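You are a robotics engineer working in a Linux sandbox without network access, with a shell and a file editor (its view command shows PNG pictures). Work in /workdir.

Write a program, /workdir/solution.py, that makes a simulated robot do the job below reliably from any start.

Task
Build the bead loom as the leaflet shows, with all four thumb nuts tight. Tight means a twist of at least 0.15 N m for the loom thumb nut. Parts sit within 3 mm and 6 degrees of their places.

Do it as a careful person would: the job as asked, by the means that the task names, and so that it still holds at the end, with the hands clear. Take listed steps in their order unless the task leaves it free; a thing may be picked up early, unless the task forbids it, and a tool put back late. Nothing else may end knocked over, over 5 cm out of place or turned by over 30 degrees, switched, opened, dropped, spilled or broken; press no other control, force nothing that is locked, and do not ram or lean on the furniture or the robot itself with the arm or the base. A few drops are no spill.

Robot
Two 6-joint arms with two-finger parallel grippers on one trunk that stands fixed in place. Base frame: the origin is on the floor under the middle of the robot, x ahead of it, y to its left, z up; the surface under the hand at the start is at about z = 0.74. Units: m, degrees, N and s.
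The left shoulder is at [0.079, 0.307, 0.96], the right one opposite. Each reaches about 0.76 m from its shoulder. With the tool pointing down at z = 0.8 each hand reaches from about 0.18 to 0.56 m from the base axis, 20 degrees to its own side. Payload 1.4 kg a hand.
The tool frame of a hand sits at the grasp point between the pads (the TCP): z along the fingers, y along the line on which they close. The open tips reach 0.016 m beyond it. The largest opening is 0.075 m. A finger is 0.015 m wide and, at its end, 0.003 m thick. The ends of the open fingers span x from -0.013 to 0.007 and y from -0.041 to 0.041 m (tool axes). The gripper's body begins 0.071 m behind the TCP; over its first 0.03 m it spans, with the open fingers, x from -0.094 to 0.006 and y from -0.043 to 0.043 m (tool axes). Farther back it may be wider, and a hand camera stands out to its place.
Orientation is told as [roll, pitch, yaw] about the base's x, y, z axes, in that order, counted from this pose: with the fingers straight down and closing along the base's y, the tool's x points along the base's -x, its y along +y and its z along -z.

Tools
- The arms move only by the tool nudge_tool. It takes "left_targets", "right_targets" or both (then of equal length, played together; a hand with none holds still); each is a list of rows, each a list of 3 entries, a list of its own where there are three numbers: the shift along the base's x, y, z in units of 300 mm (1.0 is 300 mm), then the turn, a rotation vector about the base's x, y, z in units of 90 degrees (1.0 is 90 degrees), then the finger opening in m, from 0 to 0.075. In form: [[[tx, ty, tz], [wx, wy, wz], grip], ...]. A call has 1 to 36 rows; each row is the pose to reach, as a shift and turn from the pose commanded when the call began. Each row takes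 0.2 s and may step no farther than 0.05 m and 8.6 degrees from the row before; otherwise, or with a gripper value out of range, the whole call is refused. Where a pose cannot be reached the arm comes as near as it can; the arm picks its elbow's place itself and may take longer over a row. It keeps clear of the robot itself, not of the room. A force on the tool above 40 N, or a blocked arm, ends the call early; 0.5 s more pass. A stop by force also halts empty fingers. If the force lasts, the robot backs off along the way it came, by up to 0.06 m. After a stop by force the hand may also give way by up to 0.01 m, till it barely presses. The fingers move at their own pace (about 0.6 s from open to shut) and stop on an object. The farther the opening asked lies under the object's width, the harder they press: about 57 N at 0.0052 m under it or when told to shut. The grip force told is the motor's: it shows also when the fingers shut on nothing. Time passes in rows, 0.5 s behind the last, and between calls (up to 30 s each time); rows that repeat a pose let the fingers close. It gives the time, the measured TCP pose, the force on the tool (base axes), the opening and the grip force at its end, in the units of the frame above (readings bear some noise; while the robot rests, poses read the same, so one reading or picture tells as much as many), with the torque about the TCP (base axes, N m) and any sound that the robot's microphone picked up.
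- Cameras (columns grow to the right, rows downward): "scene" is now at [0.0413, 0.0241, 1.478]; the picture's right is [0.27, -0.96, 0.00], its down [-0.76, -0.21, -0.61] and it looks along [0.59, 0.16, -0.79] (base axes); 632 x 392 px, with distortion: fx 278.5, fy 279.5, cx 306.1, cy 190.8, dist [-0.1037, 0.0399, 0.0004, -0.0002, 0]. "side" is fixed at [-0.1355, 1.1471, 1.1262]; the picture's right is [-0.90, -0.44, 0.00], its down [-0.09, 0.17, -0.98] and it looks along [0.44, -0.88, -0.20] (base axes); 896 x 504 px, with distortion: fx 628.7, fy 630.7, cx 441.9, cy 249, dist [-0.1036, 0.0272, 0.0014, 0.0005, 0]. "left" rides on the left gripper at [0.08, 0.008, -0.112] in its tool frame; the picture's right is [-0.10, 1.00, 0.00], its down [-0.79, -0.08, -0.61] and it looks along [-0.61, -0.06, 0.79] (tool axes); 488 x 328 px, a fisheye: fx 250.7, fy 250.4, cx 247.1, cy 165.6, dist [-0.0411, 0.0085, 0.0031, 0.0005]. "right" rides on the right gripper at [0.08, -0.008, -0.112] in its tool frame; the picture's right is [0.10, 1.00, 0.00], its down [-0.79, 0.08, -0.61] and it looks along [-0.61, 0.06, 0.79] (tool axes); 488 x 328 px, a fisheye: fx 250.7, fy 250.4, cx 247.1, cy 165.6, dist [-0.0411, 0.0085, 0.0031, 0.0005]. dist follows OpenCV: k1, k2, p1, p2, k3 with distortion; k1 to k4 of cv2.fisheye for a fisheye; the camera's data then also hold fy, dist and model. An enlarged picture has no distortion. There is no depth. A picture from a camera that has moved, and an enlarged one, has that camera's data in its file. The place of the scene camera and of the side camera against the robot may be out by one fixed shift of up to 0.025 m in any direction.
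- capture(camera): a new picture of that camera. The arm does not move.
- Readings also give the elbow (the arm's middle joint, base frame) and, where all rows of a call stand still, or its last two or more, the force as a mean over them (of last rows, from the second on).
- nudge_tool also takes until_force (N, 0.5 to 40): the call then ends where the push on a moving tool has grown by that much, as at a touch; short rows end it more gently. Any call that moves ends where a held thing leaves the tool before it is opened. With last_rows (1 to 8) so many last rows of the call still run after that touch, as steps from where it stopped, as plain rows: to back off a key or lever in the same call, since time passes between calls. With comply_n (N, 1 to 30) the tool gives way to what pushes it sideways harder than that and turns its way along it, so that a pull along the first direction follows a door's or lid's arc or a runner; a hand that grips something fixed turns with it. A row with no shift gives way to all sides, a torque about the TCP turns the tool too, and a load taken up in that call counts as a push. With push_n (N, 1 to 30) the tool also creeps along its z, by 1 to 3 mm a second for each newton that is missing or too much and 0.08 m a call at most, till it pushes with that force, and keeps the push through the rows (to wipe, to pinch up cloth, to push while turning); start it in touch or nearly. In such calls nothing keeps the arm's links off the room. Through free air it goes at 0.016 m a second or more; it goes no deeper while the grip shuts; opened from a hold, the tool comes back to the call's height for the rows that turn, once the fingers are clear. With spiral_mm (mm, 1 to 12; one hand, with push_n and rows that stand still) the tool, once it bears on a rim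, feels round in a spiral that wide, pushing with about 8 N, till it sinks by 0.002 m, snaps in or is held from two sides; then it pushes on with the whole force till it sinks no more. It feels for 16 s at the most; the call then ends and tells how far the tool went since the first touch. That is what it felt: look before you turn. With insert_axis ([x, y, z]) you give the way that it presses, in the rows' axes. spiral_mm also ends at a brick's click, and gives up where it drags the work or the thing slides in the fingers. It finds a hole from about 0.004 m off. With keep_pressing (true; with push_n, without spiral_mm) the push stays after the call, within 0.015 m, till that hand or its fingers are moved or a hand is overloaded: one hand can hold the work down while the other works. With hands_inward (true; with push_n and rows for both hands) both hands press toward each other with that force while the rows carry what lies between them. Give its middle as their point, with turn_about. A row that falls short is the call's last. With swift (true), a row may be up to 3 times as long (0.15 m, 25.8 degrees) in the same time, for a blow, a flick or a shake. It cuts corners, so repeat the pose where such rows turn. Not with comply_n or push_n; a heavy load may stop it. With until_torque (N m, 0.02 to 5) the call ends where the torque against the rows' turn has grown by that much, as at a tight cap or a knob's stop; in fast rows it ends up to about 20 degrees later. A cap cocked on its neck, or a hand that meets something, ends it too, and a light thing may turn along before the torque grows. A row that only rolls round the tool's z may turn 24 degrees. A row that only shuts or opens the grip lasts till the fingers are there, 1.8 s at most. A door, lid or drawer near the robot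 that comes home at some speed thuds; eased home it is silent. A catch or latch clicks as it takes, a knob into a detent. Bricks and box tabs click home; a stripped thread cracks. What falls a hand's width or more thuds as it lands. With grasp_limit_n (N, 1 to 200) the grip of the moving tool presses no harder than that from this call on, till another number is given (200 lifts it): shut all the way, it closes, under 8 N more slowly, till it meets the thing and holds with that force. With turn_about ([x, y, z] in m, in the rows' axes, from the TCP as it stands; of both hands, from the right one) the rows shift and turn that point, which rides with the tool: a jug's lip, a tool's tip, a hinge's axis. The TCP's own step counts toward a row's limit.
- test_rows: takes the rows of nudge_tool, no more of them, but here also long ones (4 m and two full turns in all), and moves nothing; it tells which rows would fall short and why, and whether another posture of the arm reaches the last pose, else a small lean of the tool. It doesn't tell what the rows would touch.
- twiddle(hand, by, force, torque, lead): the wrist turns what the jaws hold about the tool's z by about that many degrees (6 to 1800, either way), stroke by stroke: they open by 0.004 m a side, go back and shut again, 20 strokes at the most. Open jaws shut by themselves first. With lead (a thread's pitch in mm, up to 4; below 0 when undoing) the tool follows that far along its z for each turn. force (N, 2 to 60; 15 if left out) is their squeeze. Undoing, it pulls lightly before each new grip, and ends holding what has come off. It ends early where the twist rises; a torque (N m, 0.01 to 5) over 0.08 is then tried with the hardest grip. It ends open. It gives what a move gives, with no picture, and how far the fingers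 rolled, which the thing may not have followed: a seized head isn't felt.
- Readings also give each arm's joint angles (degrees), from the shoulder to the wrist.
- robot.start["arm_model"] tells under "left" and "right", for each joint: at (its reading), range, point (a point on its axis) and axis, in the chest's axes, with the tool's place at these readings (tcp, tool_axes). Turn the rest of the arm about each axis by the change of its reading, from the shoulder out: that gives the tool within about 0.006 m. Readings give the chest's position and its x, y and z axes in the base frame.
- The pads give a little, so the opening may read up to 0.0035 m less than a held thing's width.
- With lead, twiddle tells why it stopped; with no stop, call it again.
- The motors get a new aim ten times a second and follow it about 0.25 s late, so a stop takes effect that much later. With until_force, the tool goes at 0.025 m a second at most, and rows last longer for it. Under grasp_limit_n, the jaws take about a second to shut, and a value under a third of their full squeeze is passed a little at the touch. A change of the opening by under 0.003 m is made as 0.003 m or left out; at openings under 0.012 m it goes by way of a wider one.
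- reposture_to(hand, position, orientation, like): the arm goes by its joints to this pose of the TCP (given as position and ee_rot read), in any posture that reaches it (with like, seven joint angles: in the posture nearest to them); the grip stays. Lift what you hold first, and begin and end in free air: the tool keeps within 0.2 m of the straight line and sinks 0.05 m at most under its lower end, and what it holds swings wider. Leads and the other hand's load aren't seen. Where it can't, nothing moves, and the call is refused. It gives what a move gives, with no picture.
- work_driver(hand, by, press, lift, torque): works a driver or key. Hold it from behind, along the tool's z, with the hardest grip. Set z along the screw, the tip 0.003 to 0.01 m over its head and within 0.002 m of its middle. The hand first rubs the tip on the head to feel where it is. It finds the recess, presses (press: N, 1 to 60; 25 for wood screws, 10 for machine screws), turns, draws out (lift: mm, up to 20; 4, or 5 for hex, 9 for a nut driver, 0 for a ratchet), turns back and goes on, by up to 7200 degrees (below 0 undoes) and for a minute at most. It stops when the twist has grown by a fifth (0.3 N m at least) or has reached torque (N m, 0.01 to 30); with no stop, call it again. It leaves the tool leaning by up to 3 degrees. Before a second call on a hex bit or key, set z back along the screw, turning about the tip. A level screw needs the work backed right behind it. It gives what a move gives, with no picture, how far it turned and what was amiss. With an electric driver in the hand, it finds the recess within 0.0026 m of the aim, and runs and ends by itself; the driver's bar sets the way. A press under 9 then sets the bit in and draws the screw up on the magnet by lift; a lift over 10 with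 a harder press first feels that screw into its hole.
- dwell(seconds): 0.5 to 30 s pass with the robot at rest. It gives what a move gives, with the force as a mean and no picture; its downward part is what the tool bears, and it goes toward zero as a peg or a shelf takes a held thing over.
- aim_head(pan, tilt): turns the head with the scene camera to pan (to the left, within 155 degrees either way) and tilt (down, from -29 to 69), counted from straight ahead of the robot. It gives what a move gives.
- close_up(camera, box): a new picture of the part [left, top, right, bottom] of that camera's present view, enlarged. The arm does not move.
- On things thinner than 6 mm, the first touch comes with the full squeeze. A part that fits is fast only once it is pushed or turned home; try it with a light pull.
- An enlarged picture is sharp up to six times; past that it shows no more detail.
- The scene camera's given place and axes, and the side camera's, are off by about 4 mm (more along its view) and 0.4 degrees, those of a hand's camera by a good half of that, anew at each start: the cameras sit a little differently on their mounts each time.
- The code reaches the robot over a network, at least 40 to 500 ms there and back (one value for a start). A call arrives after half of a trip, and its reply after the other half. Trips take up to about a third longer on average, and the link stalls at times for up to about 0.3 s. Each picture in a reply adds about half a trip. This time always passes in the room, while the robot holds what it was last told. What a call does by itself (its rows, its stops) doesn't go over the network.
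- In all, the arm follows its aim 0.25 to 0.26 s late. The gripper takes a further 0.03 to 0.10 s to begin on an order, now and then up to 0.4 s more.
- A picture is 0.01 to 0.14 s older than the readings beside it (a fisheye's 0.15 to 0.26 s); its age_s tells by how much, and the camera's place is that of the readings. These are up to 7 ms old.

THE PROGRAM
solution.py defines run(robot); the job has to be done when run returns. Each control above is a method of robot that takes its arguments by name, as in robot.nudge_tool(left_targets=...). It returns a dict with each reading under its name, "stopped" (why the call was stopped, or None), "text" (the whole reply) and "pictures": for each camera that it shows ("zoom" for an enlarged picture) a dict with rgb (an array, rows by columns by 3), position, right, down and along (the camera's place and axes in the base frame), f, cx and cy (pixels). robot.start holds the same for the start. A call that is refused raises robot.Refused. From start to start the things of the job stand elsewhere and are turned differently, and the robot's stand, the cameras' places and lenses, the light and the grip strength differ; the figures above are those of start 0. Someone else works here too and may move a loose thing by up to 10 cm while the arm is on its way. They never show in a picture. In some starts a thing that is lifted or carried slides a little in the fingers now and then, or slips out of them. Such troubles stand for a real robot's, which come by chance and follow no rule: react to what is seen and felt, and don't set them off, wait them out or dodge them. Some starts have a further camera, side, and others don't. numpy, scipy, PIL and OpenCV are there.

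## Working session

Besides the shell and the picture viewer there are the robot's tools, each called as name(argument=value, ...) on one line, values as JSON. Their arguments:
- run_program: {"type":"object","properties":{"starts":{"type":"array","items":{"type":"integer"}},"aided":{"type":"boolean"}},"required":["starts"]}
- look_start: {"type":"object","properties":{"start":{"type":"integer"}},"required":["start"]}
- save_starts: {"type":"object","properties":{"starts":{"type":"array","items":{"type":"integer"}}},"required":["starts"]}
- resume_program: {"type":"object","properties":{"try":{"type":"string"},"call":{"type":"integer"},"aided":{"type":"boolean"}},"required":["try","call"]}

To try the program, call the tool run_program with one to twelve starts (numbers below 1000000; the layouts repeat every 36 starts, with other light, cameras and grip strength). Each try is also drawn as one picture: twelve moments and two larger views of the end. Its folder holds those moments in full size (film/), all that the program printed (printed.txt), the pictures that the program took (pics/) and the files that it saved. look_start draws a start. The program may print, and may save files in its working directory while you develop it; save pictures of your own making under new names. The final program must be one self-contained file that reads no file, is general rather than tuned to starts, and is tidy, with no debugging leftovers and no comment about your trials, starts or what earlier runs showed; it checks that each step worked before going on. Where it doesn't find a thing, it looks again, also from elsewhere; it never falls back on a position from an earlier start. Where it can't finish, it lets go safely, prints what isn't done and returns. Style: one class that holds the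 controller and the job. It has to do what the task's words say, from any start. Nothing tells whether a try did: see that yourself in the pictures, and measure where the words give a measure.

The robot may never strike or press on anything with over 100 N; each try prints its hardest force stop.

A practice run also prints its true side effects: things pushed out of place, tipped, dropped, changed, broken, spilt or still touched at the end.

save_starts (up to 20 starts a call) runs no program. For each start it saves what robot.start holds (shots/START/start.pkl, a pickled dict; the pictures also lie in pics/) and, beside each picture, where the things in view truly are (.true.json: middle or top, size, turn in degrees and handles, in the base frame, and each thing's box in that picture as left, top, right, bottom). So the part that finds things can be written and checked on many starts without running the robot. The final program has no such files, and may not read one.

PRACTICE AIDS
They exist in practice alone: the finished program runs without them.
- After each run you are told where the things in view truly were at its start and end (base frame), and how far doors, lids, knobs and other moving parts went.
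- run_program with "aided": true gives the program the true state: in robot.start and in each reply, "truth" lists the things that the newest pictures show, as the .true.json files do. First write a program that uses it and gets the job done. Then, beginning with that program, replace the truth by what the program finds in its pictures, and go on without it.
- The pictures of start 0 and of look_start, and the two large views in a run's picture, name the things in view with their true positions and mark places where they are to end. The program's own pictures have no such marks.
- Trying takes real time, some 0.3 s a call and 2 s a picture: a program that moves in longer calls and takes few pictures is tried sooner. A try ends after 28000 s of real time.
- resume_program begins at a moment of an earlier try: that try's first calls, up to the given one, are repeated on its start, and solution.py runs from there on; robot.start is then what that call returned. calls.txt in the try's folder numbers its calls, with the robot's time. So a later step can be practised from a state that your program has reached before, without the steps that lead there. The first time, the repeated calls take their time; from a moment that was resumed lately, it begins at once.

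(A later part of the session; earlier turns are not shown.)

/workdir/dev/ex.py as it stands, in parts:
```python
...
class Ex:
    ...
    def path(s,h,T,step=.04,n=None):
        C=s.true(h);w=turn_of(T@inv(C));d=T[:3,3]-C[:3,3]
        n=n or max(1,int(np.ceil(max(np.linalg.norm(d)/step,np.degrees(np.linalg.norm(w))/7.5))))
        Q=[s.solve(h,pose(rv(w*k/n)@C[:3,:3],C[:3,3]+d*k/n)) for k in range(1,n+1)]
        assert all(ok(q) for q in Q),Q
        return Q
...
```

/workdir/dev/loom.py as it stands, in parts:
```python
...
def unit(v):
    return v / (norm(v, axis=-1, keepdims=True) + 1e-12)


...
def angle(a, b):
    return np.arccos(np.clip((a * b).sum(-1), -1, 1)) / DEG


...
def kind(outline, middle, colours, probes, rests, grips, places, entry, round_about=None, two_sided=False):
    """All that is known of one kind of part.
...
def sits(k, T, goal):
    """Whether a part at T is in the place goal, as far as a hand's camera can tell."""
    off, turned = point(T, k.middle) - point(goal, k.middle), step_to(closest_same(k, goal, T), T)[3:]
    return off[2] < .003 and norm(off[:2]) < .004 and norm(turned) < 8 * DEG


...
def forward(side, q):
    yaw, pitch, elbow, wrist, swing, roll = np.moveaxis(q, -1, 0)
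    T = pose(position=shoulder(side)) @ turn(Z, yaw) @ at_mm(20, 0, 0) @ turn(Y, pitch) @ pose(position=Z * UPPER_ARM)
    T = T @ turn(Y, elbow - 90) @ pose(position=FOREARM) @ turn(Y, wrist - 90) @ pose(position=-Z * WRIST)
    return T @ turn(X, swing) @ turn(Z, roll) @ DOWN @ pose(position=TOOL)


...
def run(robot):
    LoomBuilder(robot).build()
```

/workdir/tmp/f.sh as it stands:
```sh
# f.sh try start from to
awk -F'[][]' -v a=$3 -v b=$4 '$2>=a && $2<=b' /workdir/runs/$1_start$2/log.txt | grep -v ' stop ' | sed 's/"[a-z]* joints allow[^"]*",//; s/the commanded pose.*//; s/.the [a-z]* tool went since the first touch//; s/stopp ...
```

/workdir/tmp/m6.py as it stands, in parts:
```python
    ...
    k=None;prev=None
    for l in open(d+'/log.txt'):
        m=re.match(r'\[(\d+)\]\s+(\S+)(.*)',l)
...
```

```bash
cd /workdir; bash tmp/f.sh 024 3 88 185 130 | grep -v settle | head -70
```

```text
[89] held s0.51 n158 [-0.7 -0.2 0.4 0. -0.7 -0.1]
[89] world s0.54 n245 [-0.3 -0.2 -0.1 -0. -0.1 -0. ]
[93] dip 0 ON -1.9 [1.2 0.5] [1.6, 0.2, 2.2]
[97] dip 1 ON 0.9 [2.3 3.3] [1.7, 1.0, 0.6]
[101] dip 2 ON -0.7 [-0.4 -1.9] [1.9, 1.5, 1.4]
[104] dip 3 ON 0.6 [4. 3.1] [1.8, 1.7, 2.0]
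[107] held s0.51 n159 [-0.6 -0.2 0.3 0.1 -1. -0.2]
[107] world s0.54 n249 [1.4 -1.6 0.5 0.1 0. -0.2]
[109] dip 4 ON -1.7 [-0.4 -0.3] [2.5, 1.3, -0.1]
[113] dip 5 ON -0.6 [3.7 0.1] [1.5, 0.3, 1.5]
[117] dip 6 ON -1.3 [-1.1 1.8] [-1.5, -0.7, 0.3]
[121] dip 7 ON -0.6 [-1.2 -2.2] [1.5, 1.5, 1.5]
[124] held s0.51 n158 [-0.7 -0.1 0.4 0.1 -1. -0.2]
[124] world s0.54 n244 [-1.4 1.5 -1. -0. 0.1 0.3]
[126] dip 8 ON 0.9 [5.3 1.5] [1.8, 1.9, 1.3]
[129] dip 9 ON 0.7 [-2.1 1.6] [2.1, 1.7, 1.2]
[133] dip 10 ON -1.1 [3.3 -2. ] [0.9, 1.4, 1.2]
[137] dip 11 ON 0.7 [2. 2.8] [2.0, 1.7, 0.5]
[140] held s0.51 n158 [-0.7 -0.1 0.4 0.1 -1.3 -0.2]
[140] world s0.53 n248 [1.2 -1.2 0.5 0. -0.1 -0.2]
[143] dip 12 ON -0.3 [-2.4 -1. ] [1.4, 1.7, 2.3]
[147] dip 13 ON -0.0 [5.8 0.7] [2.2, 2.1, 2.6]
[151] dip 14 ON 0.0 [-1.8 3.1] [1.5, 1.4, 1.7]
[155] dip 15 ON -0.9 [0.9 -2.4] [1.1, 2.5, 2.2]
[156] SETBACK RuntimeError('the rail does not go into its place')
[159] feel 1.3 [-0.6 -0.2 1.3 -0.3 0.1 0. ] [1.3, 0.0, 1.2]
[168] SURVEY t 305 16 base [436.3 9.6 749.6] [0.8 0. 89.6] gone [] new []
[168] CARRY rail [485.4 251.8 751.1] -> 1 left cost 0.3 tilt 19 grasp [-3.6 0. 29.6] q [-8. 44. 91. 27. 3. 6.] [-34. 59. 59. 52. -
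[170] world s0.55 n287 [-0. 1. -0.1 -0.3 0.2 -0. ]
[170] near s0.57 n210 [0.2 0.3 -0.5 0.4 -0.1 -0. ]
[172] feel 3.0 [-0.4 2.4 3. 0.1 0.1 0.1] [0.0, -0.2, 0.1]
[175] shut [0.0175]
[178] held s0.52 n162 [-0.4 0. 0.5 -0.1 -0.4 0.1]
[178] world s0.57 n293 [-0.3 -1.3 1.1 -0.3 -0.3 -0.3]
[180] held s0.52 n162 [-0.4 0. 0.5 -0.1 -0.4 0.1]
[180] world s0.57 n291 [-0.3 -0.4 0.3 0. -0.1 -0.1]
[181] dip 0 ON -1.3 [2.1 0.2] [-1.1, 0.6, -1.6]
[185] dip 1 in -3.4 [0.8 -0.1] [-1.3, 0.3, 0.0]
```

```bash
cd /workdir; bash tmp/f.sh 024 5 353 560 130 | grep -v settle | head -120
```

```text
[353] held s0.58 n62 [1.4 0. 0.7 -0. 2.3 0. ]
[353] world s0.49 n169 [-0.2 -1.3 -0.4 0. 0.2 -0.3]
[363] SURVEY t 680 16 base [468.6 64.3 748. ] [-0.9 -0.2 89.6] gone [] new []
[363] CARRY block [665.4 503. 740. ] -> 0 left cost 2.4 tilt 35 grasp [-27.7 0. 18.7] q [21. 69. 51. 27. -8. -11.] [-38. 36. 98. 2
[365] world s0.50 n186 [-1.7 -0.3 3.5 0.4 0.8 -0. ]
[365] near s0.51 n74 [0.5 0.2 -0.2 0.3 -0.3 -0.3]
[367] feel -1.3 [-0.6 -0.8 -1.4 -0.1 0.3 0.3] [-2.0, 0.0, 1.8]
[368] shut [0.017]
[371] held s0.40 n50 [-0.3 -0. 0.3 0.1 0.6 0.1]
[371] world s0.45 n234 [-1.4 -2.2 2.4 -1.1 -0. -0.3]
[373] held s0.41 n50 [-0.4 0.1 0.4 -0.1 0.7 -0.1]
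[373] world s0.42 n232 [-0.6 -0.3 0.1 -0.2 -0.1 0. ]
[378] dip 0 ON 0.0 [0.8 -2.7] [-0.3, 0.9, 3.7]
[382] dip 1 ON -0.8 [-2.4 1.8] [-1.8, 1.8, 3.1]
[386] dip 2 ON -0.0 [0. -2.2] [0.2, 0.5, 3.9]
[390] dip 3 ON 0.2 [3.2 0.6] [0.4, 0.6, 5.0]
[393] held s0.42 n49 [-0.4 0.1 0.3 -0.1 0.7 -0.1]
[393] world s0.44 n220 [0.7 0.3 0.2 0. 0.2 -0. ]
[396] dip 4 ON -0.4 [-2.9 -1.3] [-0.3, -0.5, 1.3]
[400] dip 5 ON -0.3 [2.5 -3. ] [0.5, -0.1, 0.9]
[404] dip 6 ON -1.4 [0.1 3.4] [-1.1, 0.6, 2.0]
[408] dip 7 ON -0.1 [0.6 -4.7] [0.9, 0.3, 0.7]
[411] held s0.41 n51 [-0.4 0.1 0.3 -0.1 0.7 -0.1]
[411] world s0.43 n226 [1.1 1.1 -0.1 0. -0.1 0.3]
[414] dip 8 ON -0.4 [3.2 -0.1] [-1.4, 1.0, 2.9]
[418] dip 9 ON -1.7 [-3.5 0.5] [-2.1, 2.5, 2.1]
[421] dip 10 ON -0.4 [1.2 -3.7] [-0.7, 2.0, 3.4]
[425] dip 11 in -5.7 [-0.5 3.2] [0.2, 0.1, 0.2]
[427] feel 4.8 [-1.7 -1.2 4.7 -0.2 0. -0.2] [0.3, 1.0, -0.2]
[428] held s0.27 n49 [-0.6 -0.1 -0.1 0. 0.8 0. ]
[428] world s0.39 n166 [-0.9 -2.9 -1. 0.1 -0.3 0.5]
[431] held s0.41 n50 [-0.3 -0. 0.3 0. 0.7 0.1]
[431] world s0.43 n228 [-0.6 0.9 0.2 -0.1 0.2 -0.6]
[434] dip 12 ON 0.5 [-2.6 -2.2] [-0.5, 1.6, 1.7]
[437] dip 13 ON 0.6 [4.5 -3.3] [0.1, -0.7, 2.0]
[441] dip 14 ON 0.5 [-0.5 1.7] [-0.7, 0.5, 3.4]
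[444] dip 15 ON 0.8 [0. -4.8] [0.3, -0.1, 0.7]
[445] SETBACK RuntimeError('the block does not go into its place')
[449] feel 11.8 [-0.9 -1.5 11.6 0.1 0.1 -0.2] [-1.9, -0.2, 0.0]
[458] SURVEY t 819 16 base [468.6 64.2 748. ] [-1. -0.2 89.6] gone [] new []
[458] CARRY block [665.4 503. 740. ] -> 0 left cost 3.9 tilt 35 grasp [-27.7 0. 18.7] q [21. 69. 51. 27. -8. -11.] [-38. 36. 98. 2
[460] world s0.44 n187 [2.2 -1.4 2.5 0.7 0.8 -0.1]
[460] near s0.49 n78 [0.4 -0.1 -0. -0.5 -0.4 4.1]
[462] feel 1.9 [-0.4 -0.1 1.9 0.1 0.1 -0. ] [0.0, -0.6, 1.2]
[463] shut [0.017]
[466] held s0.45 n53 [-0.9 0.1 0.2 -0.1 0.3 -0.1]
[466] world s0.47 n231 [-0.1 -0.9 1.8 -1.1 0. -0.1]
[468] held s0.43 n53 [-1. 0.1 0.2 -0.1 0.4 -0.1]
[468] world s0.45 n235 [0.7 0.8 -0.5 0. -0.1 0.2]
[471] dip 0 ON -0.0 [0.4 -1.8] [0.2, 0.6, 3.0]
[475] dip 1 ON -1.4 [-1.1 0.7] [0.2, 1.5, 3.4]
[478] dip 2 ON 0.2 [1.3 -3.6] [-0.1, 0.6, 3.4]
[482] dip 3 ON -0.4 [0.1 0.8] [-0.3, 0.9, 1.9]
[485] held s0.44 n53 [-1. 0.1 0.2 -0.1 0.4 -0.1]
[485] world s0.43 n226 [-1.2 -1.9 0.6 -0. -0. -0.2]
[487] dip 4 ON -0.7 [-2.4 -1.6] [-0.5, 0.3, 0.9]
[491] dip 5 ON -0.8 [3. -3.] [-0.4, 0.7, 2.1]
[495] dip 6 ON -2.1 [-0.4 3.1] [-1.5, 1.1, 3.0]
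[499] dip 7 ON -0.7 [-0.8 -3.9] [0.3, 1.2, 2.7]
[502] held s0.46 n53 [-0.9 0.1 0.2 -0.1 0.4 -0.1]
[502] world s0.44 n228 [1.3 1.4 -0.4 -0. -0. 0.3]
[505] dip 8 ON -0.2 [3.5 0.4] [-0.6, 0.7, 1.4]
[509] dip 9 ON -1.8 [-3.3 0.8] [1.0, 0.9, 2.1]
[513] dip 10 ON -0.4 [1.9 -4.1] [-0.8, 0.8, 3.2]
[516] dip 11 ON -0.3 [1.7 2. ] [-0.9, 0.3, 3.8]
[519] held s0.43 n54 [-0.9 -0. 0.1 0. 0.4 0. ]
[519] world s0.43 n225 [-1.4 -1.3 0.7 0. 0.1 -0.4]
[521] dip 12 ON -0.9 [-1.9 -2.9] [0.8, 0.4, 4.4]
[525] dip 13 ON -0.7 [3.2 -0.7] [0.8, 0.0, 3.0]
[529] dip 14 in -3.1 [-2.1 2.3] [0.6, 0.2, 1.8]
[530] feel 3.6 [0.4 -0.4 3.6 0.1 0.1 0.1] [0.1, 1.5, 3.4]
[531] held s0.37 n54 [-1.1 0.1 0.1 -0.1 0.4 -0.1]
[531] world s0.37 n181 [-0.1 -0.6 -0.9 0. -0.2 0.2]
[541] SURVEY t 938 16 base [468.5 64. 747.9] [-1. -0.2 89.7] gone [] new []
[541] CARRY block [708.7 -251. 750. ] -> 1 right cost 5.1 tilt 45 grasp [0. 11.3 18.2] q [9. 72. 48. 20. -20. -24.] [64. 62. 54. 4
[543] world s0.55 n147 [-0.4 -1.3 0.3 -0.1 -0. -0.1]
[543] near s0.49 n107 [0.6 0.1 -0.2 -0.3 -0.4 -0.3]
[548] feel -0.8 [-1.4 -0. -0.8 0. 0.4 -0.1] [-0.7, 0.1, 0.7]
[549] shut [0.0527]
[552] held s0.53 n95 [-1.5 0. 0.2 0. 0.5 -0.1]
[552] world s0.53 n233 [0.2 0.5 5. 0.3 0.1 -0.2]
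[554] held s0.53 n96 [-1.2 -0. -0.1 0. 0.4 0.1]
[554] world s0.52 n208 [-1.6 0.9 0.1 0.1 0.1 0.2]
[556] dip 0 ON -2.2 [-0.2 1. ] [-0.7, -0.3, 1.7]
[560] dip 1 in -2.4 [-0.5 -0.8] [0.7, 0.3, 0.8]
```

```bash
cd /workdir; cat > tmp/m7.py <<'EOF'
import sys,glob,re,numpy as np
sys.path.insert(0,'dev')
from loom import *
np.set_printoptions(precision=1,suppress=True,linewidth=200)
def vec(s): return [np.array(x.replace(',',' ').split(),float) for x in re.findall(r'\[([^\[\]]*)\]',s)]
rows=[]
for d in sorted(sum([glob.glob(f'runs/{t}_start*') for t in sys.argv[1].split(',')],[])):
    cur=None
    for l in open(d+'/log.txt'):
        rest=l[l.index(']')+1:]
        if 'CARRY' in l:
            v=vec(rest);side=1 if ' left ' in l else -1
            T=forward(side,v[-1]);ray=unit(T[:3,:3]@np.array([-.08,0,.122]))
            cur=Record(run=d.split('start')[1],kind=l.split()[2],side=side,ray=ray,dips=[],sits=[],tilt=angle(T[:3,2],-Z))
            rows.append(cur)
        elif cur and ' dip ' in l:
            a=rest.split();cur.dips.append((a[2],float(a[3]),vec(rest)[0]))
        elif cur and ' sits ' in l: cur.sits.append(('True' in l,vec(rest)[0]))
for r in sorted(rows,key=lambda r:(r.kind,r.run)):
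    if not r.sits: continue
    h=unit(r.ray[:2]);n=np.array([-h[1],h[0]]);s=r.sits[-1][1]
    on=[d[1] for d in r.dips if d[0]=='ON']
    print(r.kind[:3],r.run.rjust(2),'LR'[r.side<0],'slant %2.0f'%angle(r.ray,-Z),'n',len(r.dips),'in %.1f along %.1f across %.1f'%(r.dips[-1][1],r.dips[-1][2]@h,r.dips[-1][2]@n),'| sits along %.1f across %.1f z %.1f'%(s[:2]@h,s[:2]@n,s[2]),'on %.1f'%np.median(on) if on else '')
EOF
python3 tmp/m7.py 024
```

```text
blo 13 L slant 38 n 5 in -4.4 along -0.0 across -2.1 | sits along 1.0 across -1.6 z -1.1 on -2.1
blo 13 R slant 44 n 1 in -2.8 along -0.8 across -0.3 | sits along 0.8 across -0.1 z -0.6 
blo 13 L slant 53 n 5 in -5.8 along -0.2 across -3.0 | sits along 0.6 across -2.3 z 0.0 on -1.6
blo 13 R slant 75 n 1 in -4.8 along 0.5 across 0.6 | sits along 0.6 across 0.1 z 1.0 
blo 16 R slant 40 n 1 in -2.9 along -0.4 across -0.2 | sits along 0.1 across 0.0 z -0.8 
blo 16 L slant 24 n 2 in -2.4 along -0.2 across 0.9 | sits along 1.9 across 0.1 z 0.3 
blo 16 L slant 67 n 7 in -6.0 along -2.7 across -0.7 | sits along -0.1 across -1.1 z 2.6 on 1.2
blo 16 R slant 35 n 1 in -4.5 along 0.4 across -0.4 | sits along 0.5 across 0.4 z -0.1 
blo 19 L slant 34 n 3 in -3.7 along 1.3 across 0.4 | sits along 1.0 across 0.9 z -1.1 
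blo 19 R slant 42 n 1 in -5.4 along -0.6 across 0.7 | sits along 0.1 across 0.4 z -0.7 
blo 19 L slant 81 n 1 in -4.6 along -0.9 across 0.1 | sits along 1.2 across 0.3 z 0.1 
blo 19 R slant 38 n 1 in -4.2 along 0.4 across 0.3 | sits along 0.2 across 0.5 z -1.0 
blo  3 R slant 34 n 1 in -5.4 along -0.4 across -0.1 | sits along -0.1 across -0.1 z 1.5 
blo  3 L slant 43 n 1 in -3.9 along 0.1 across 1.0 | sits along 1.9 across 0.4 z -0.7 
blo  3 R slant 55 n 1 in -4.0 along 1.4 across 0.3 | sits along 0.8 across -0.1 z 1.1 
blo  3 L slant 67 n 1 in -3.1 along 0.5 across 1.0 | sits along 1.3 across 0.2 z -0.0 
blo  4 L slant 34 n 1 in -4.1 along 0.2 across -0.0 | sits along 0.2 across -0.5 z -0.6 
blo  4 R slant 37 n 1 in -6.3 along -0.7 across -0.1 | sits along 1.0 across -0.3 z -0.5 
blo  4 R slant 52 n 1 in -3.3 along 0.6 across 0.3 | sits along 1.0 across 0.3 z -0.7 
blo  4 L slant 74 n 2 in -5.7 along -1.5 across -1.5 | sits along 0.4 across -0.7 z -0.6 on -1.8
blo  5 R slant 42 n 1 in -6.2 along -0.1 across -0.2 | sits along 0.6 across -0.2 z -0.5 
blo  5 L slant 57 n 1 in -4.0 along -0.3 across 0.1 | sits along -1.0 across -0.3 z 0.5 
blo  5 L slant 67 n 16 in 0.8 along 4.8 across -0.0 | sits along -5.1 across -1.5 z 3.2 on -0.1
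blo  5 L slant 67 n 15 in -3.1 along -2.3 across -2.1 | sits along -2.5 across -1.1 z 1.6 on -0.7
blo  5 R slant 79 n 2 in -2.4 along -0.5 across -0.8 | sits along -0.2 across -0.3 z 1.2 on -2.2
blo  8 R slant 40 n 1 in -5.4 along 0.3 across -0.1 | sits along 1.0 across -0.2 z -1.4 
blo  8 L slant 82 n 1 in -5.1 along 1.0 across -0.2 | sits along 1.1 across -0.1 z -0.5 
blo  8 R slant 34 n 1 in -3.1 along 1.3 across 0.6 | sits along -0.1 across 0.2 z -1.0 
blo  8 L slant 41 n 1 in -3.5 along -0.5 across -0.9 | sits along -0.8 across -0.6 z -0.3 
blo  9 L slant 37 n 1 in -5.0 along -1.3 across -0.5 | sits along -1.8 across 0.1 z 1.9 
blo  9 R slant 42 n 1 in -2.8 along -0.2 across 0.5 | sits along -0.5 across 0.2 z 0.1 
blo  9 R slant 56 n 3 in -3.5 along 0.6 across -2.1 | sits along 3.7 across -0.5 z -0.9 
com 13 R slant 36 n 2 in -3.1 along -1.4 across 0.0 | sits along 1.2 across -0.2 z -0.2 on -1.8
com 13 L slant 40 n 1 in -3.8 along 0.9 across -0.8 | sits along 1.4 across 0.4 z 0.3 
com 16 R slant 38 n 1 in -6.2 along -1.1 across -0.0 | sits along -0.4 across -0.2 z -0.4 
com 16 L slant 43 n 1 in -6.8 along -1.1 across -1.0 | sits along 0.9 across 0.4 z -0.9 
com 19 L slant 36 n 1 in -6.8 along 0.5 across 0.5 | sits along 1.2 across 0.5 z -0.7 
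com 19 R slant 43 n 1 in -5.2 along 0.6 across -0.8 | sits along 0.8 across -0.2 z -0.2 
com  3 R slant 35 n 1 in -4.3 along 1.5 across 0.2 | sits along 1.4 across -0.7 z -1.0 
com  3 L slant 38 n 1 in -5.9 along -0.5 across -1.0 | sits along -0.1 across 0.1 z 0.6 
com  4 L slant 34 n 1 in -3.4 along 0.8 across -0.1 | sits along 1.1 across 0.8 z -0.1 
com  4 R slant 37 n 1 in -5.2 along -0.2 across -0.6 | sits along 1.2 across -0.7 z 0.4 
com  5 L slant 33 n 1 in -6.0 along -0.9 across -0.9 | sits along 0.6 across 0.4 z -0.6 
com  5 R slant 44 n 1 in -3.2 along -1.0 across 0.3 | sits along 0.1 across 1.0 z 0.7 
com  8 L slant 37 n 16 in -2.8 along -2.0 across -3.4 | sits along -2.8 across -0.7 z 20.1 on 0.3
com  8 R slant 42 n 1 in -5.7 along -2.3 across -0.7 | sits along -0.6 across -0.6 z -0.1 
com  8 L slant 58 n 2 in -6.7 along -0.2 across 0.1 | sits along 0.4 across 1.1 z 0.2 
com  9 L slant 38 n 1 in -6.9 along 1.5 across -0.1 | sits along -0.2 across 0.3 z -0.2 
com  9 R slant 42 n 2 in -4.7 along -0.9 across 1.4 | sits along 0.2 across -0.1 z -1.2 
dis 13 L slant 22 n 2 in -3.1 along 1.0 across -0.3 | sits along 1.3 across -1.4 z -0.2 
dis 16 R slant 25 n 2 in -3.5 along 0.2 across 0.4 | sits along 1.8 across 0.0 z 2.9 
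dis  4 L slant 33 n 1 in -5.1 along 0.1 across -0.3 | sits along -0.5 across -1.0 z -0.7 
dis  5 L slant 41 n 1 in -3.7 along 0.0 across 0.4 | sits along -0.1 across -0.5 z 0.7 
dis  8 L slant 33 n 1 in -4.7 along 0.7 across -0.7 | sits along 0.2 across -0.8 z -1.6 
nut 13 L slant 32 n 5 in -3.8 along 2.2 across -1.1 | sits along 2.1 across -2.2 z -1.9 
nut 13 R slant 26 n 3 in -4.6 along 2.0 across 0.3 | sits along 1.6 across 1.0 z -0.5 
nut 13 R slant 31 n 1 in -6.0 along -1.1 across 0.5 | sits along 0.3 across 0.0 z -0.1 
nut 13 L slant 35 n 1 in -5.8 along -0.4 across 0.7 | sits along -0.2 across -0.4 z -0.7 
nut 16 R slant 34 n 1 in -5.6 along 1.0 across 1.2 | sits along 1.1 across 0.6 z -1.4 
nut 16 L slant 47 n 1 in -5.4 along -0.2 across 1.1 | sits along 0.5 across -0.4 z -0.7 
nut 16 R slant 33 n 1 in -4.7 along -0.9 across -0.3 | sits along -0.4 across -0.2 z 0.9 
nut 16 L slant 33 n 1 in -2.7 along 0.1 across 0.4 | sits along 0.3 across 0.2 z 0.6 
nut 19 L slant 32 n 4 in -3.5 along -2.1 across 0.9 | sits along -1.2 across 1.3 z 1.0 on -0.9
nut 19 R slant 35 n 1 in -4.8 along 0.4 across 0.4 | sits along 0.4 across 0.4 z -0.6 
nut 19 R slant 38 n 1 in -4.9 along -0.9 across -1.8 | sits along -0.3 across -0.0 z -0.2 
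nut  3 R slant 34 n 1 in -3.4 along -0.8 across 0.6 | sits along 0.9 across -0.4 z -1.0 
nut  3 L slant 33 n 7 in -5.0 along 2.7 across 1.5 | sits along 0.4 across 1.5 z -0.3 on -2.1
nut  3 R slant 35 n 16 in 1.7 along 0.6 across -3.2 | sits along 11.8 across 3.2 z -1.9 on 1.1
nut  3 R slant 35 n 1 in -5.5 along 0.9 across 0.1 | sits along 1.2 across 0.8 z 1.6 
nut  3 L slant 37 n 1 in -5.2 along -0.3 across -0.0 | sits along 0.7 across 0.7 z -1.4 
nut  4 L slant 34 n 1 in -5.3 along -0.2 across -0.0 | sits along -0.1 across -0.9 z 0.2 
nut  4 R slant 33 n 2 in -6.4 along 0.4 across 0.3 | sits along 1.2 across 0.1 z -0.5 on -2.2
nut  4 R slant 37 n 1 in -3.9 along 0.6 across 0.7 | sits along 1.8 across -0.4 z -1.0 
nut  4 L slant 64 n 9 in -5.4 along -3.0 across 1.6 | sits along -3.9 across -0.6 z 1.0 on -0.3
nut  5 L slant 33 n 1 in -2.3 along -0.2 across -1.3 | sits along 0.8 across -0.2 z -0.6 
nut  5 R slant 26 n 2 in -3.8 along 0.8 across -0.3 | sits along -0.3 across -0.2 z 0.6 on -1.8
nut  5 R slant 34 n 1 in -3.2 along -0.1 across 0.3 | sits along 0.5 across 0.2 z -0.1 
nut  5 L slant 13 n 16 in 3.2 along -1.4 across -1.1 | sits along 2.5 across 0.0 z 5.0 on 2.9
nut  5 L slant 43 n 16 in -1.1 along 4.0 across 3.0 | sits along -4.3 across 0.3 z 4.0 on 2.1
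nut  5 L slant 32 n 1 in -3.7 along 0.4 across -0.0 | sits along -0.3 across 0.1 z -0.8 
nut  8 L slant 33 n 1 in -4.6 along -1.0 across -0.5 | sits along -0.3 across -1.4 z 1.3 
nut  8 R slant 34 n 1 in -2.8 along -0.8 across -0.1 | sits along 1.6 across -0.0 z -1.5 
nut  8 L slant 37 n 1 in -4.2 along 0.4 across 0.4 | sits along -0.2 across -0.2 z 1.0 
nut  8 R slant 36 n 1 in -2.9 along 0.4 across 0.3 | sits along 1.2 across -0.5 z -0.1 
rai 13 L slant 54 n 1 in -3.6 along -0.9 across -0.4 | sits along 0.2 across -1.5 z 0.5 
rai 13 R slant 39 n 1 in -5.7 along -0.1 across 1.1 | sits along 0.6 across -0.2 z -0.0 
rai 16 R slant 55 n 1 in -3.6 along -0.8 across -1.3 | sits along -0.2 across 0.1 z 0.9 
rai 16 L slant 47 n 2 in -2.4 along 0.2 across -1.1 | sits along 0.4 across -1.3 z 0.5 on -0.7
rai 19 L slant 54 n 1 in -5.0 along -0.2 across 0.5 | sits along -0.3 across 1.1 z 0.5 
rai 19 R slant 42 n 1 in -2.9 along -0.6 across -0.1 | sits along -0.4 across 0.2 z 1.1 
rai  3 L slant 53 n 2 in -3.4 along 0.1 across 0.8 | sits along 0.9 across 0.4 z 1.5 on -1.3
rai  3 R slant 35 n 3 in -4.9 along -2.6 across -1.0 | sits along -1.1 across -0.1 z 1.2 on -0.6
rai  4 L slant 50 n 1 in -4.2 along -1.1 across -0.3 | sits along -0.8 across -0.2 z 0.5 
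rai  4 R slant 43 n 1 in -3.8 along 0.3 across 1.0 | sits along 1.0 across 0.3 z 0.3 
rai  5 L slant 48 n 1 in -4.0 along 0.1 across -1.3 | sits along -0.5 across -1.2 z 1.3 
rai  5 R slant 51 n 1 in -7.0 along -0.7 across 0.8 | sits along -0.8 across 0.4 z 2.3 
rai  8 L slant 61 n 2 in -4.4 along -1.7 across -1.5 | sits along -1.3 across -0.1 z 0.4 
rai  8 R slant 39 n 1 in -2.9 along 1.0 across 1.5 | sits along 0.4 across 0.1 z 1.8 
rai  9 L slant 62 n 2 in -9.2 along -1.2 across -0.6 | sits along -0.5 across -0.6 z 0.4 on -1.0
rai  9 R slant 47 n 1 in -4.0 along -0.3 across -0.8 | sits along 0.4 across -0.0 z -0.0 
rol 13 R slant 40 n 1 in -4.4 along -0.1 across 0.4 | sits along -0.1 across -0.4 z 1.0 
rol 13 L slant 65 n 1 in -4.9 along -0.2 across -0.1 | sits along -0.1 across -0.1 z 1.2 
rol 16 L slant 43 n 1 in -4.9 along 0.7 across -0.5 | sits along 0.4 across -0.7 z 1.1 
rol 16 R slant 63 n 2 in -4.8 along -1.1 across 1.6 | sits along -1.1 across -0.1 z 0.9 on 0.9
rol 19 R slant 48 n 1 in -4.8 along 1.0 across 0.3 | sits along -0.6 across -0.5 z 0.8 
rol 19 L slant 46 n 1 in -5.5 along -0.8 across 0.0 | sits along -0.7 across 0.0 z 0.4 
rol  3 L slant 62 n 1 in -5.3 along -0.6 across 1.3 | sits along 0.9 across 0.3 z 1.1 
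rol  3 R slant 75 n 2 in -3.9 along -3.3 across -0.8 | sits along -1.8 across -0.3 z 1.0 
rol  4 L slant 44 n 1 in -4.4 along 0.7 across -0.8 | sits along 1.2 across -0.3 z 1.4 
rol  4 R slant 36 n 3 in -5.9 along -1.6 across -1.1 | sits along -0.9 across 0.3 z 2.4 
rol  5 R slant 75 n 1 in -4.3 along -0.9 across 1.0 | sits along -1.6 across -0.2 z 0.2 
rol  5 L slant 53 n 2 in -4.9 along -1.8 across 1.6 | sits along -1.4 across 0.4 z 0.5 on -0.7
rol  8 L slant 57 n 2 in -5.6 along -1.0 across 0.6 | sits along 0.4 across -0.2 z 1.7 on -1.7
rol  8 R slant 56 n 1 in -3.5 along -1.2 across -0.2 | sits along -0.7 across -0.6 z 1.9 
rol  9 L slant 49 n 1 in -4.3 along 0.5 across -0.5 | sits along 1.2 across 0.3 z 1.1 
rol  9 R slant 60 n 1 in -3.9 along 0.7 across -0.6 | sits along 0.1 across -0.4 z 1.1 
spo 13 R slant 35 n 1 in -3.1 along 0.6 across -0.2 | sits along 0.4 across -0.0 z -0.1 
spo 16 R slant 30 n 1 in -3.5 along -0.5 across 0.2 | sits along 0.5 across 0.9 z -0.7 
spo  4 R slant 33 n 1 in -3.6 along -0.4 across 0.7 | sits along 0.4 across 0.4 z 1.0 
spo  5 R slant 58 n 1 in -5.5 along -0.1 across -0.4 | sits along 0.5 across -0.4 z 0.9 
spo  8 R slant 28 n 3 in -3.2 along -2.3 across 1.7 | sits along -0.6 across -0.1 z 1.9 on 0.3
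```

```bash
cd /workdir; awk -F'[][]' '/CARRY comb/{p=1} /CARRY block/{p=0} p' runs/024_start8/log.txt | grep -v -E 'settle| stop ' | sed 's/  */ /g; s/\[ /[/g' | cut -c1-170 | head -90
```

```text
[250] CARRY comb [527. 308.6 750. ] -> 0 left cost 0.0 tilt 0 grasp [-1.5 0. 31.5] q [5. 56. 67. 54. -1. 27.] [-29. 59. 54. 62. -1. 29.]
[252] world s0.52 n304 [0.8 3.4 -1.1 -0.1 1. 0. ]
[252] near s0.52 n152 [-0.1 0.1 0. 0.7 -0.3 -0.2]
[254] feel 1.0 [0.3 -0.1 1. 0. 0. -0.2] [0.8, 1.2, 0.2]
[255] shut [0.0111]
[258] held s0.41 n136 [-0.3 0.2 1.5 -0. 0.5 0.1]
[258] world s0.44 n281 [-0.1 -0.4 0.4 0. 0.1 -0.1]
[260] held s0.42 n135 [1.1 0.2 0.9 0. 0.6 0.2]
[260] world s0.42 n268 [-0.3 -0.1 0.3 0. 0.1 -0. ]
[265] dip 0 in -2.6 [0.7 -1. ] [-0.9, 0.3, -0.3]
[267] feel 11.0 [-0. 0.7 11. -0. -0.3 -0.1] [2.1, -1.4, 7.0]
[268] held s0.46 n135 [1. 0.2 1. -0. 0.5 0.1]
[268] world s0.42 n267 [0.4 -0.2 -1.2 0.1 -0.2 0.1]
[0] sits False [1. -0.1 9.2] [-0.2 -0.5 -0.2]
[272] dip 1 in -10.2 [-1.4 1.7] [1.2, -1.0, -0.3]
[274] feel 8.1 [-1.9 -0.6 8.1 -0.6 0.1 -0.1] [0.6, -0.7, 6.1]
[275] held s0.47 n135 [0.2 0.2 1.8 -0. -0.2 0.1]
[275] world s0.45 n256 [-0.5 -0.1 -0.1 0.2 -0.1 -0. ]
[0] sits False [-1.4 0.9 4.4] [-1.1 -0.7 0.1]
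[279] dip 2 in -6.9 [0.2 0.2] [-1.7, -0.2, -0.9]
[281] feel 6.7 [-1. 0.1 6.7 -0.7 0.5 0.1] [2.6, -0.6, 6.1]
[282] held s0.46 n135 [0.2 0.2 1.8 -0. -0.1 0.1]
[282] world s0.42 n261 [0.1 -0.4 0.5 0.1 -0.1 0.1]
[0] sits False [-0.5 0.5 3.2] [-0.4 0.7 0.3]
[286] dip 3 in -8.9 [0.6 1.6] [1.3, -0.1, 0.4]
[289] feel 6.0 [-1.6 -0.3 5.9 -0.3 0.3 -0.1] [2.6, -1.0, 5.6]
[290] held s0.46 n136 [-0.1 0.2 1.4 0. 0.7 0.1]
[290] world s0.45 n256 [0.1 0.9 -0.6 -0.1 0.2 0.1]
[0] sits False [-0.6 0.2 3.8] [-0.4 1. -0.3]
[293] held s0.44 n135 [-0.2 0.2 1.4 -0.1 0.6 0.1]
[293] world s0.44 n274 [-1. -1.1 1.7 -0.2 -0.1 -0.2]
[296] dip 4 in -3.6 [-2.3 -1.3] [1.9, -0.5, 2.0]
[297] feel 23.1 [-1.3 0.9 23.1 -0.5 0.4 0.1] [1.6, -0.7, 2.0]
[298] held s0.46 n135 [-0.1 0.2 1.3 0. 0.8 0.2]
[298] world s0.44 n265 [-0.6 -0.2 -0.1 -0. -0.1 -0.1]
[0] sits False [-2.7 -0.4 20.3] [-0.7 0.6 0.1]
[302] dip 5 ON -0.1 [2.5 -1.4] [-1.6, 1.1, 3.0]
[306] dip 6 in -5.3 [-0.8 2.6] [-5.7, 2.9, -0.6]
[308] feel 6.7 [0.3 -0.1 6.8 -0.6 0.2 -0.1] [2.7, -1.7, 6.2]
[309] held s0.46 n136 [-0.1 0.2 1.4 0. 0.8 0.1]
[309] world s0.43 n256 [0.8 1.3 -1.2 0.1 0.1 0.2]
[0] sits False [-0.7 1. 4.9] [-0.6 0.1 -0.1]
[313] dip 7 in -2.3 [-2.9 -1.7] [1.6, -1.1, 3.0]
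[314] feel 25.2 [-1.5 0.7 25.2 -0.3 0.2 -0. ] [-1.3, 0.6, 0.5]
[315] held s0.45 n135 [-0. 0.2 1.3 -0. 0.8 0.2]
[315] world s0.44 n263 [-0.9 -0.9 0.9 -0.1 0.1 -0.2]
[0] sits False [-2.9 -0.1 21.2] [-0.1 0.3 0.3]
[318] held s0.44 n135 [0. 0.2 1.2 -0. 1. 0.2]
[318] world s0.44 n268 [0.9 0.7 0.3 -0. -0.1 0.1]
[321] dip 8 in -6.5 [3.1 1. ] [-0.3, -0.4, 0.1]
[323] feel 12.0 [-2.3 0.7 11.9 0.1 0.1 -0.1] [-1.0, -0.1, 0.1]
[324] held s0.45 n136 [0.6 0.2 1.3 0. 0.6 0.1]
[324] world s0.44 n265 [-0. 0.7 -0.2 0.2 0. 0.1]
[0] sits False [0.9 1. 9.1] [-0.1 -0.4 -0.2]
[328] dip 9 in -6.6 [-3.3 1.2] [-2.8, 1.7, -0.8]
[330] feel 6.8 [0.9 -0.9 6.8 -0.2 -0.1 -0. ] [1.1, 0.5, 4.2]
[331] held s0.46 n135 [-0.1 0.2 1.4 0. 0.9 0.1]
[331] world s0.44 n255 [-0.2 -0.6 -0.8 0.2 0.1 0. ]
[0] sits False [-1. 0.8 4.5] [-0.6 -0.1 0.1]
[335] dip 10 ON 0.9 [1.6 -3.8] [-0.3, 0.0, 4.5]
[339] dip 11 in -2.5 [-0.1 4.5] [0.2, -1.1, -0.3]
[340] feel 24.9 [-2.6 -0. 24.8 -0.4 0.3 -0. ] [0.2, -0.4, -0.2]
[341] held s0.44 n136 [-0.1 0.2 1.3 -0. 0.9 0.1]
[341] world s0.44 n264 [-0.3 -0.1 0.9 -0.2 -0.1 -0.2]
[0] sits False [-1.8 4.5 21. ] [-0.1 0.6 0.1]
[344] held s0.41 n136 [-0.2 0.2 1.3 0. 0.8 0.1]
[344] world s0.44 n278 [-0.4 -1. -0.3 -0.1 -0. -0.1]
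[347] dip 12 in -2.8 [-2.2 -1.3] [1.9, -0.2, 3.7]
[348] feel 24.5 [-1.2 -0.4 24.5 -0.2 0.3 0. ] [4.0, -2.3, 0.6]
[349] held s0.45 n135 [-0. 0.2 1.3 0. 0.9 0.1]
[349] world s0.44 n262 [-0.2 0.1 0.3 -0. 0.1 -0. ]
[0] sits False [-2.8 -1.9 21.2] [-0.2 0.2 0.1]
[353] dip 13 ON 0.3 [3.7 -1.3] [-1.4, 1.0, 2.2]
[357] dip 14 in -5.1 [-2.4 3. ] [-1.4, 0.3, -0.4]
[359] feel 7.1 [0.2 -0.1 7.2 -0.3 -0.1 -0. ] [1.5, -0.1, 5.5]
[360] held s0.46 n135 [-0.1 0.2 1.3 -0. 0.9 0.1]
[360] world s0.43 n256 [1. 1.7 -0.9 0.1 0.1 0.2]
[0] sits False [-2.6 1.2 4.9] [-0.8 -0.6 -0.1]
[364] dip 15 in -2.8 [-2.3 -3.2] [2.1, -0.6, 1.9]
[365] feel 23.8 [-2. 1.4 23.8 -0.3 0.4 0.2] [-2.9, 1.2, -0.3]
[366] held s0.45 n135 [-0.1 0.2 1.3 0. 1. 0.1]
[366] world s0.43 n265 [-1. -1.3 0.7 -0. -0.1 -0.2]
[0] sits False [-2.8 -0.5 20.1] [-0.2 1. 0.6]
[367] SETBACK RuntimeError('the comb does not go into its place')
[371] feel 4.0 [0.1 -0.6 4. 0.3 -0. -0.2] [-1.1, -0.8, 3.3]
[380] SURVEY t 615 16 base [455.4 -0.6 748.3] [1.7 0.1 -90.2] gone [] new []
[380] CARRY comb [491.1 -296.8 750.1] -> 1 right cost 0.0 tilt 5 grasp [-2.1 0. 31.3] q [3. 46. 86. 41. -2. 0.] [32. 58. 57. 57. -4. -28.]
[382] world s0.54 n293 [-1.4 -0.4 -2.6 -0.4 0.3 0.1]
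[382] near s0.52 n154 [-0.1 0.2 0.4 0.3 0.2 0.1]
[384] feel -0.4 [0.2 -0.7 -0.3 0.1 0.2 -0. ] [-0.2, 0.1, 0.4]
```

```bash
cd /workdir; python3 tmp/lg.py 024 9 | cut -c1-2600
```

```text
== 9 t=655: dis~L <44 world s0.45 -3 3 -6 0 0 0> spo~R <65 world s0.54 1 4 -1 -0 0 -0> rai0L <109 world s0.59 1 -5 3 -0 -0 -0>x rai1R <143 held s0.56 -2 -0 0 0 -1 0> <145 held s0.56 -2 -0 0 0 -1 0> <149 held s0.49 -2 -0 0 0 -1 0> rol0L <167 world s0.22 -2 4 1 -0 0 0> rol1R <195 held s0.42 -2 -0 0 0 -0 -0> <197 held s0.44 -2 -0 0 0 -0 -0> com0L com1R <248 held s0.46 -3 -0 -1 -0 -1 0>! blo0L blo1R blo3R <332 held s0.49 -3 0 -1 -0 2 -0>!! blo~L(c6) !!377 the block met something on its way down!! {389 gone [(block)] new [block[608 430 746]m0.79]} blo~L(c8) !!391 the block does not lie as it was seen!! {399 gone [(block)] new [block[608 430.  746]m0.79]} blo~L(c8) !!401 the block does not lie as it was seen!! <402 stop  {} stopped in row 5 (left hand): the force on the tool passed i> <403 stop  {} stopped in row 4 (left hand): the force on the tool passed i> <404 stop  {} stopped in row 5 (left hand): the force on the tool passed i> <405 stop  {} stopped in row 5 (left hand): the force on the tool passed i> <406 stop  {} stopped in row 5 (left hand): the force on the tool passed i> <407 stop  {} stopped in row 5 (left hand): the force on the tool passed i> <408 stop  {} stopped in row 5 (left hand): the force on the tool passed i> <409 stop  {} stopped in row 5 (left hand): the force on the tool passed i> <410 stop  {} stopped in row 5 (left hand): the force on the tool passed i> <411 stop  {} stopped in row 5 (left hand): the force on the tool passed i> {418 gone [(block)] new [block[608 430.  746]m0.79]} blo~L(c8) <420 world s0.33 4 -1 -1 0 -1 -1> !!420 the block does not lie as it was seen!!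 <421 stop  {} stopped in row 5 (left hand): the force on the tool passed i> <422 stop  {} stopped in row 5 (left hand): the force on the tool passed i> <423 stop  {} stopped in row 5 (left hand): the force on the tool passed i> <424 stop  {} stopped in row 5 (left hand): the force on the tool passed i>
```

```bash
cd /workdir; bash tmp/f.sh 024 9 366 404 220 | grep -v SURVEY; awk '$1>=399 && $1<=404' runs/024_start9/motion.txt; cat > solution.py <<'EOF'
def run(robot):
    print(robot.dwell(seconds=.5)['text'])
EOF
```

```text
[369] settle 4 [1.7 0.1 2.9 0.1 -0.5 0. ]
[370] feel -1.0 [-0.6 0.2 -1.1 -0.1 0.1 -0.1] [-0.5, 1.3, 0.6]
[370] settle 0 [-0.6 0.2 -1.1 -0.1 0.1 -0.1]
[371] shut [0.0169]
[374] held s0.31 n74 [-0. 0.1 0.6 0.1 0.4 0.1]
[374] world s0.53 n232 [-1.7 -0.2 -3.7 0.2 0.6 -0. ]
[377] feel 9.8 [-2. 1.2 9.5 -0.2 0.2 0.2] [-0.1, 0.1, 0.7]
[377] SETBACK RuntimeError('the block met something on its way down')
[380] feel 3.6 [0.7 0.9 3.6 -0. -0.2 0.3] [0.3, 0.5, 2.7]
[389] CARRY block [608.9 430.1 746.4] -> [440. 282.5 753.8] left cost 8.1 tilt 22 grasp [0. -16.1 18.2] q [2. 73. 42. 59. 22. -93.] [19. 49. 101. 39. -37. 67.]
[391] world s0.33 n191 [2.7 -1.1 -0.9 0.7 -0.7 -0.5]
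[391] near s0.43 n99 [0. -0. 0.7 -0.3 0.1 -0. ]
[391] SETBACK RuntimeError('the block does not lie as it was seen')
[399] CARRY block [608.8 430. 746.4] -> [440. 282.5 753.8] left cost 8.2 tilt 22 grasp [0. -16.1 18.2] q [2. 73. 41. 59. 22. -93.] [19. 49. 101. 39. -37. 67.]
[401] world s0.32 n206 [1.4 -1.2 -1.8 0.8 -0.6 -0.4]
[401] near s0.40 n101 [-0.1 0. 0.6 -0. 0.4 -0. ]
[401] SETBACK RuntimeError('the block does not lie as it was seen')

400 1 0 0 23 1.50854 -0.330476 -0.639226 0.260725 0.315548 -1.440017 0.5967 0.4079 0.8261 4.8 22.3 -87.9 -5.3 -0.3 -0.3
402 1 1 0 5 -0.01658 -0.061959 0.163392 -0.003921 0.006523 0.005063 0.6156 0.3936 0.8165 9.3 22.0 -85.8 -0.8 0.9 -2.6
403 1 1 0 5 -0.018941 -0.049749 0.162787 -0.000278 0.004113 0.000365 0.6109 0.3921 0.8142 8.3 21.9 -86.2 0.4 0.2 0.3
404 1 1 0 5 -0.013652 -0.050119 0.163314 -0.001056 0.004159 0.000259 0.6152 0.3817 0.8209 9.7 21.4 -85.7 2.5 -0.3 -1.6
```

resume_program(try="024_start9", call=402)

```text
start 9: the program ran to its end; ended at 637 s after 1 calls; force stops 1, the hardest at 40 N; side effects: none; picture: runs/028_start9/film.png
truly, at the start (base frame, m): loom base middle [0.563, 0.032, 0.788], turned -90.0 degrees; side rail middle [0.513, 0.244, 0.772], turned 0.0 degrees; warp roller middle [0.578, 0.302, 0.764], turned -90.0 degrees; spring comb middle [0.336, 0.269, 0.76], turned 166.0 degrees; side rail middle [0.513, -0.18, 0.772], turned 0.0 degrees; warp roller middle [0.641, -0.237, 0.763], turned 96.0 degrees; spring comb middle [0.427, -0.238, 0.77], turned -90.0 degrees; bearing block middle [0.516, 0.458, 0.746], turned -42.0 degrees; bearing block middle [0.599, 0.433, 0.75], turned 1.0 degrees; bearing block middle [0.557, -0.304, 0.756], turned 95.0 degrees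; bearing block middle [0.61, -0.327, 0.756], turned -67.0 degrees; thread spool middle [0.408, -0.123, 0.766], turned -90.0 degrees; seed bead dish middle [0.357, 0.162, 0.758], turned -27.0 degrees; loom thumb nut middle [0.418, 0.19, 0.757], turned 169.0 degrees; loom thumb nut middle [0.451, 0.433, 0.747], turned 97.0 degrees; loom thumb nut middle [0.403, -0.308, 0.757], turned 0.0 degrees
truly, at the end (base frame, m): loom base middle [0.434, -0.005, 0.788], turned -90.0 degrees; side rail middle [0.506, -0.005, 0.788], turned -90.0 degrees; warp roller middle [0.466, 0.107, 0.789], turned -90.0 degrees; spring comb middle [0.464, 0.047, 0.798], turned 90.0 degrees; side rail middle [0.422, -0.005, 0.788], turned 90.0 degrees; warp roller middle [0.466, -0.117, 0.789], turned 90.0 degrees; spring comb middle [0.463, -0.057, 0.798], turned -89.0 degrees; bearing block middle [0.506, 0.107, 0.808], turned -89.0 degrees; bearing block middle [0.604, 0.431, 0.75], turned -2.0 degrees; bearing block middle [0.507, -0.117, 0.808], turned -90.0 degrees; bearing block middle [0.422, -0.117, 0.808], turned -90.0 degrees; thread spool middle [0.436, -0.404, 0.756], turned -16.0 degrees; seed bead dish middle [0.432, 0.355, 0.76], turned 66.0 degrees; loom thumb nut middle [0.418, 0.19, 0.757], turned 169.0 degrees; loom thumb nut middle [0.451, 0.433, 0.747], turned 97.0 degrees; loom thumb nut middle [0.403, -0.308, 0.757], turned 0.0 degrees
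t: 637.0
left_position: [0.616, 0.3933, 0.8258]
left_ee_rot: [9.7, 21.9, -85.6]
left_wrist_force: [1.3, -0.1, -0.7]
left_mean force: [0.68, -0.17, -0.84]
left_moment: [-0.03, 0.03, 0.02]
left_grip_width: 0.068
left_grip_force: 0.0
left_joint angles: [1.1, 73.6, 0.0, 30.2, 68.1, 112.5, -88.0]
left_elbow: [0.333, 0.2951, 1.0352]
right_position: [0.2197, -0.4198, 0.9993]
right_ee_rot: [-0.5, 2.1, -29.3]
right_wrist_force: [0.0, 0.1, 0.3]
right_mean force: [-0.03, 0.19, 0.57]
right_moment: [0.02, -0.05, 0.0]
right_grip_width: 0.0629
right_grip_force: 0.0
right_joint angles: [-35.1, -4.4, 0.0, 104.9, 81.6, 90.7, -5.8]
right_elbow: [0.06, -0.3, 1.2232]
chest position: [0.0001, -0.0, 0.9601]
chest axes: [[1.0, 0.0, 0.0], [0.0, 1.0, 0.0], [0.0, 0.0, 1.0]]
head pan, tilt: [2.9, 56.0]
stops so far: 1, the hardest at 40 N
```

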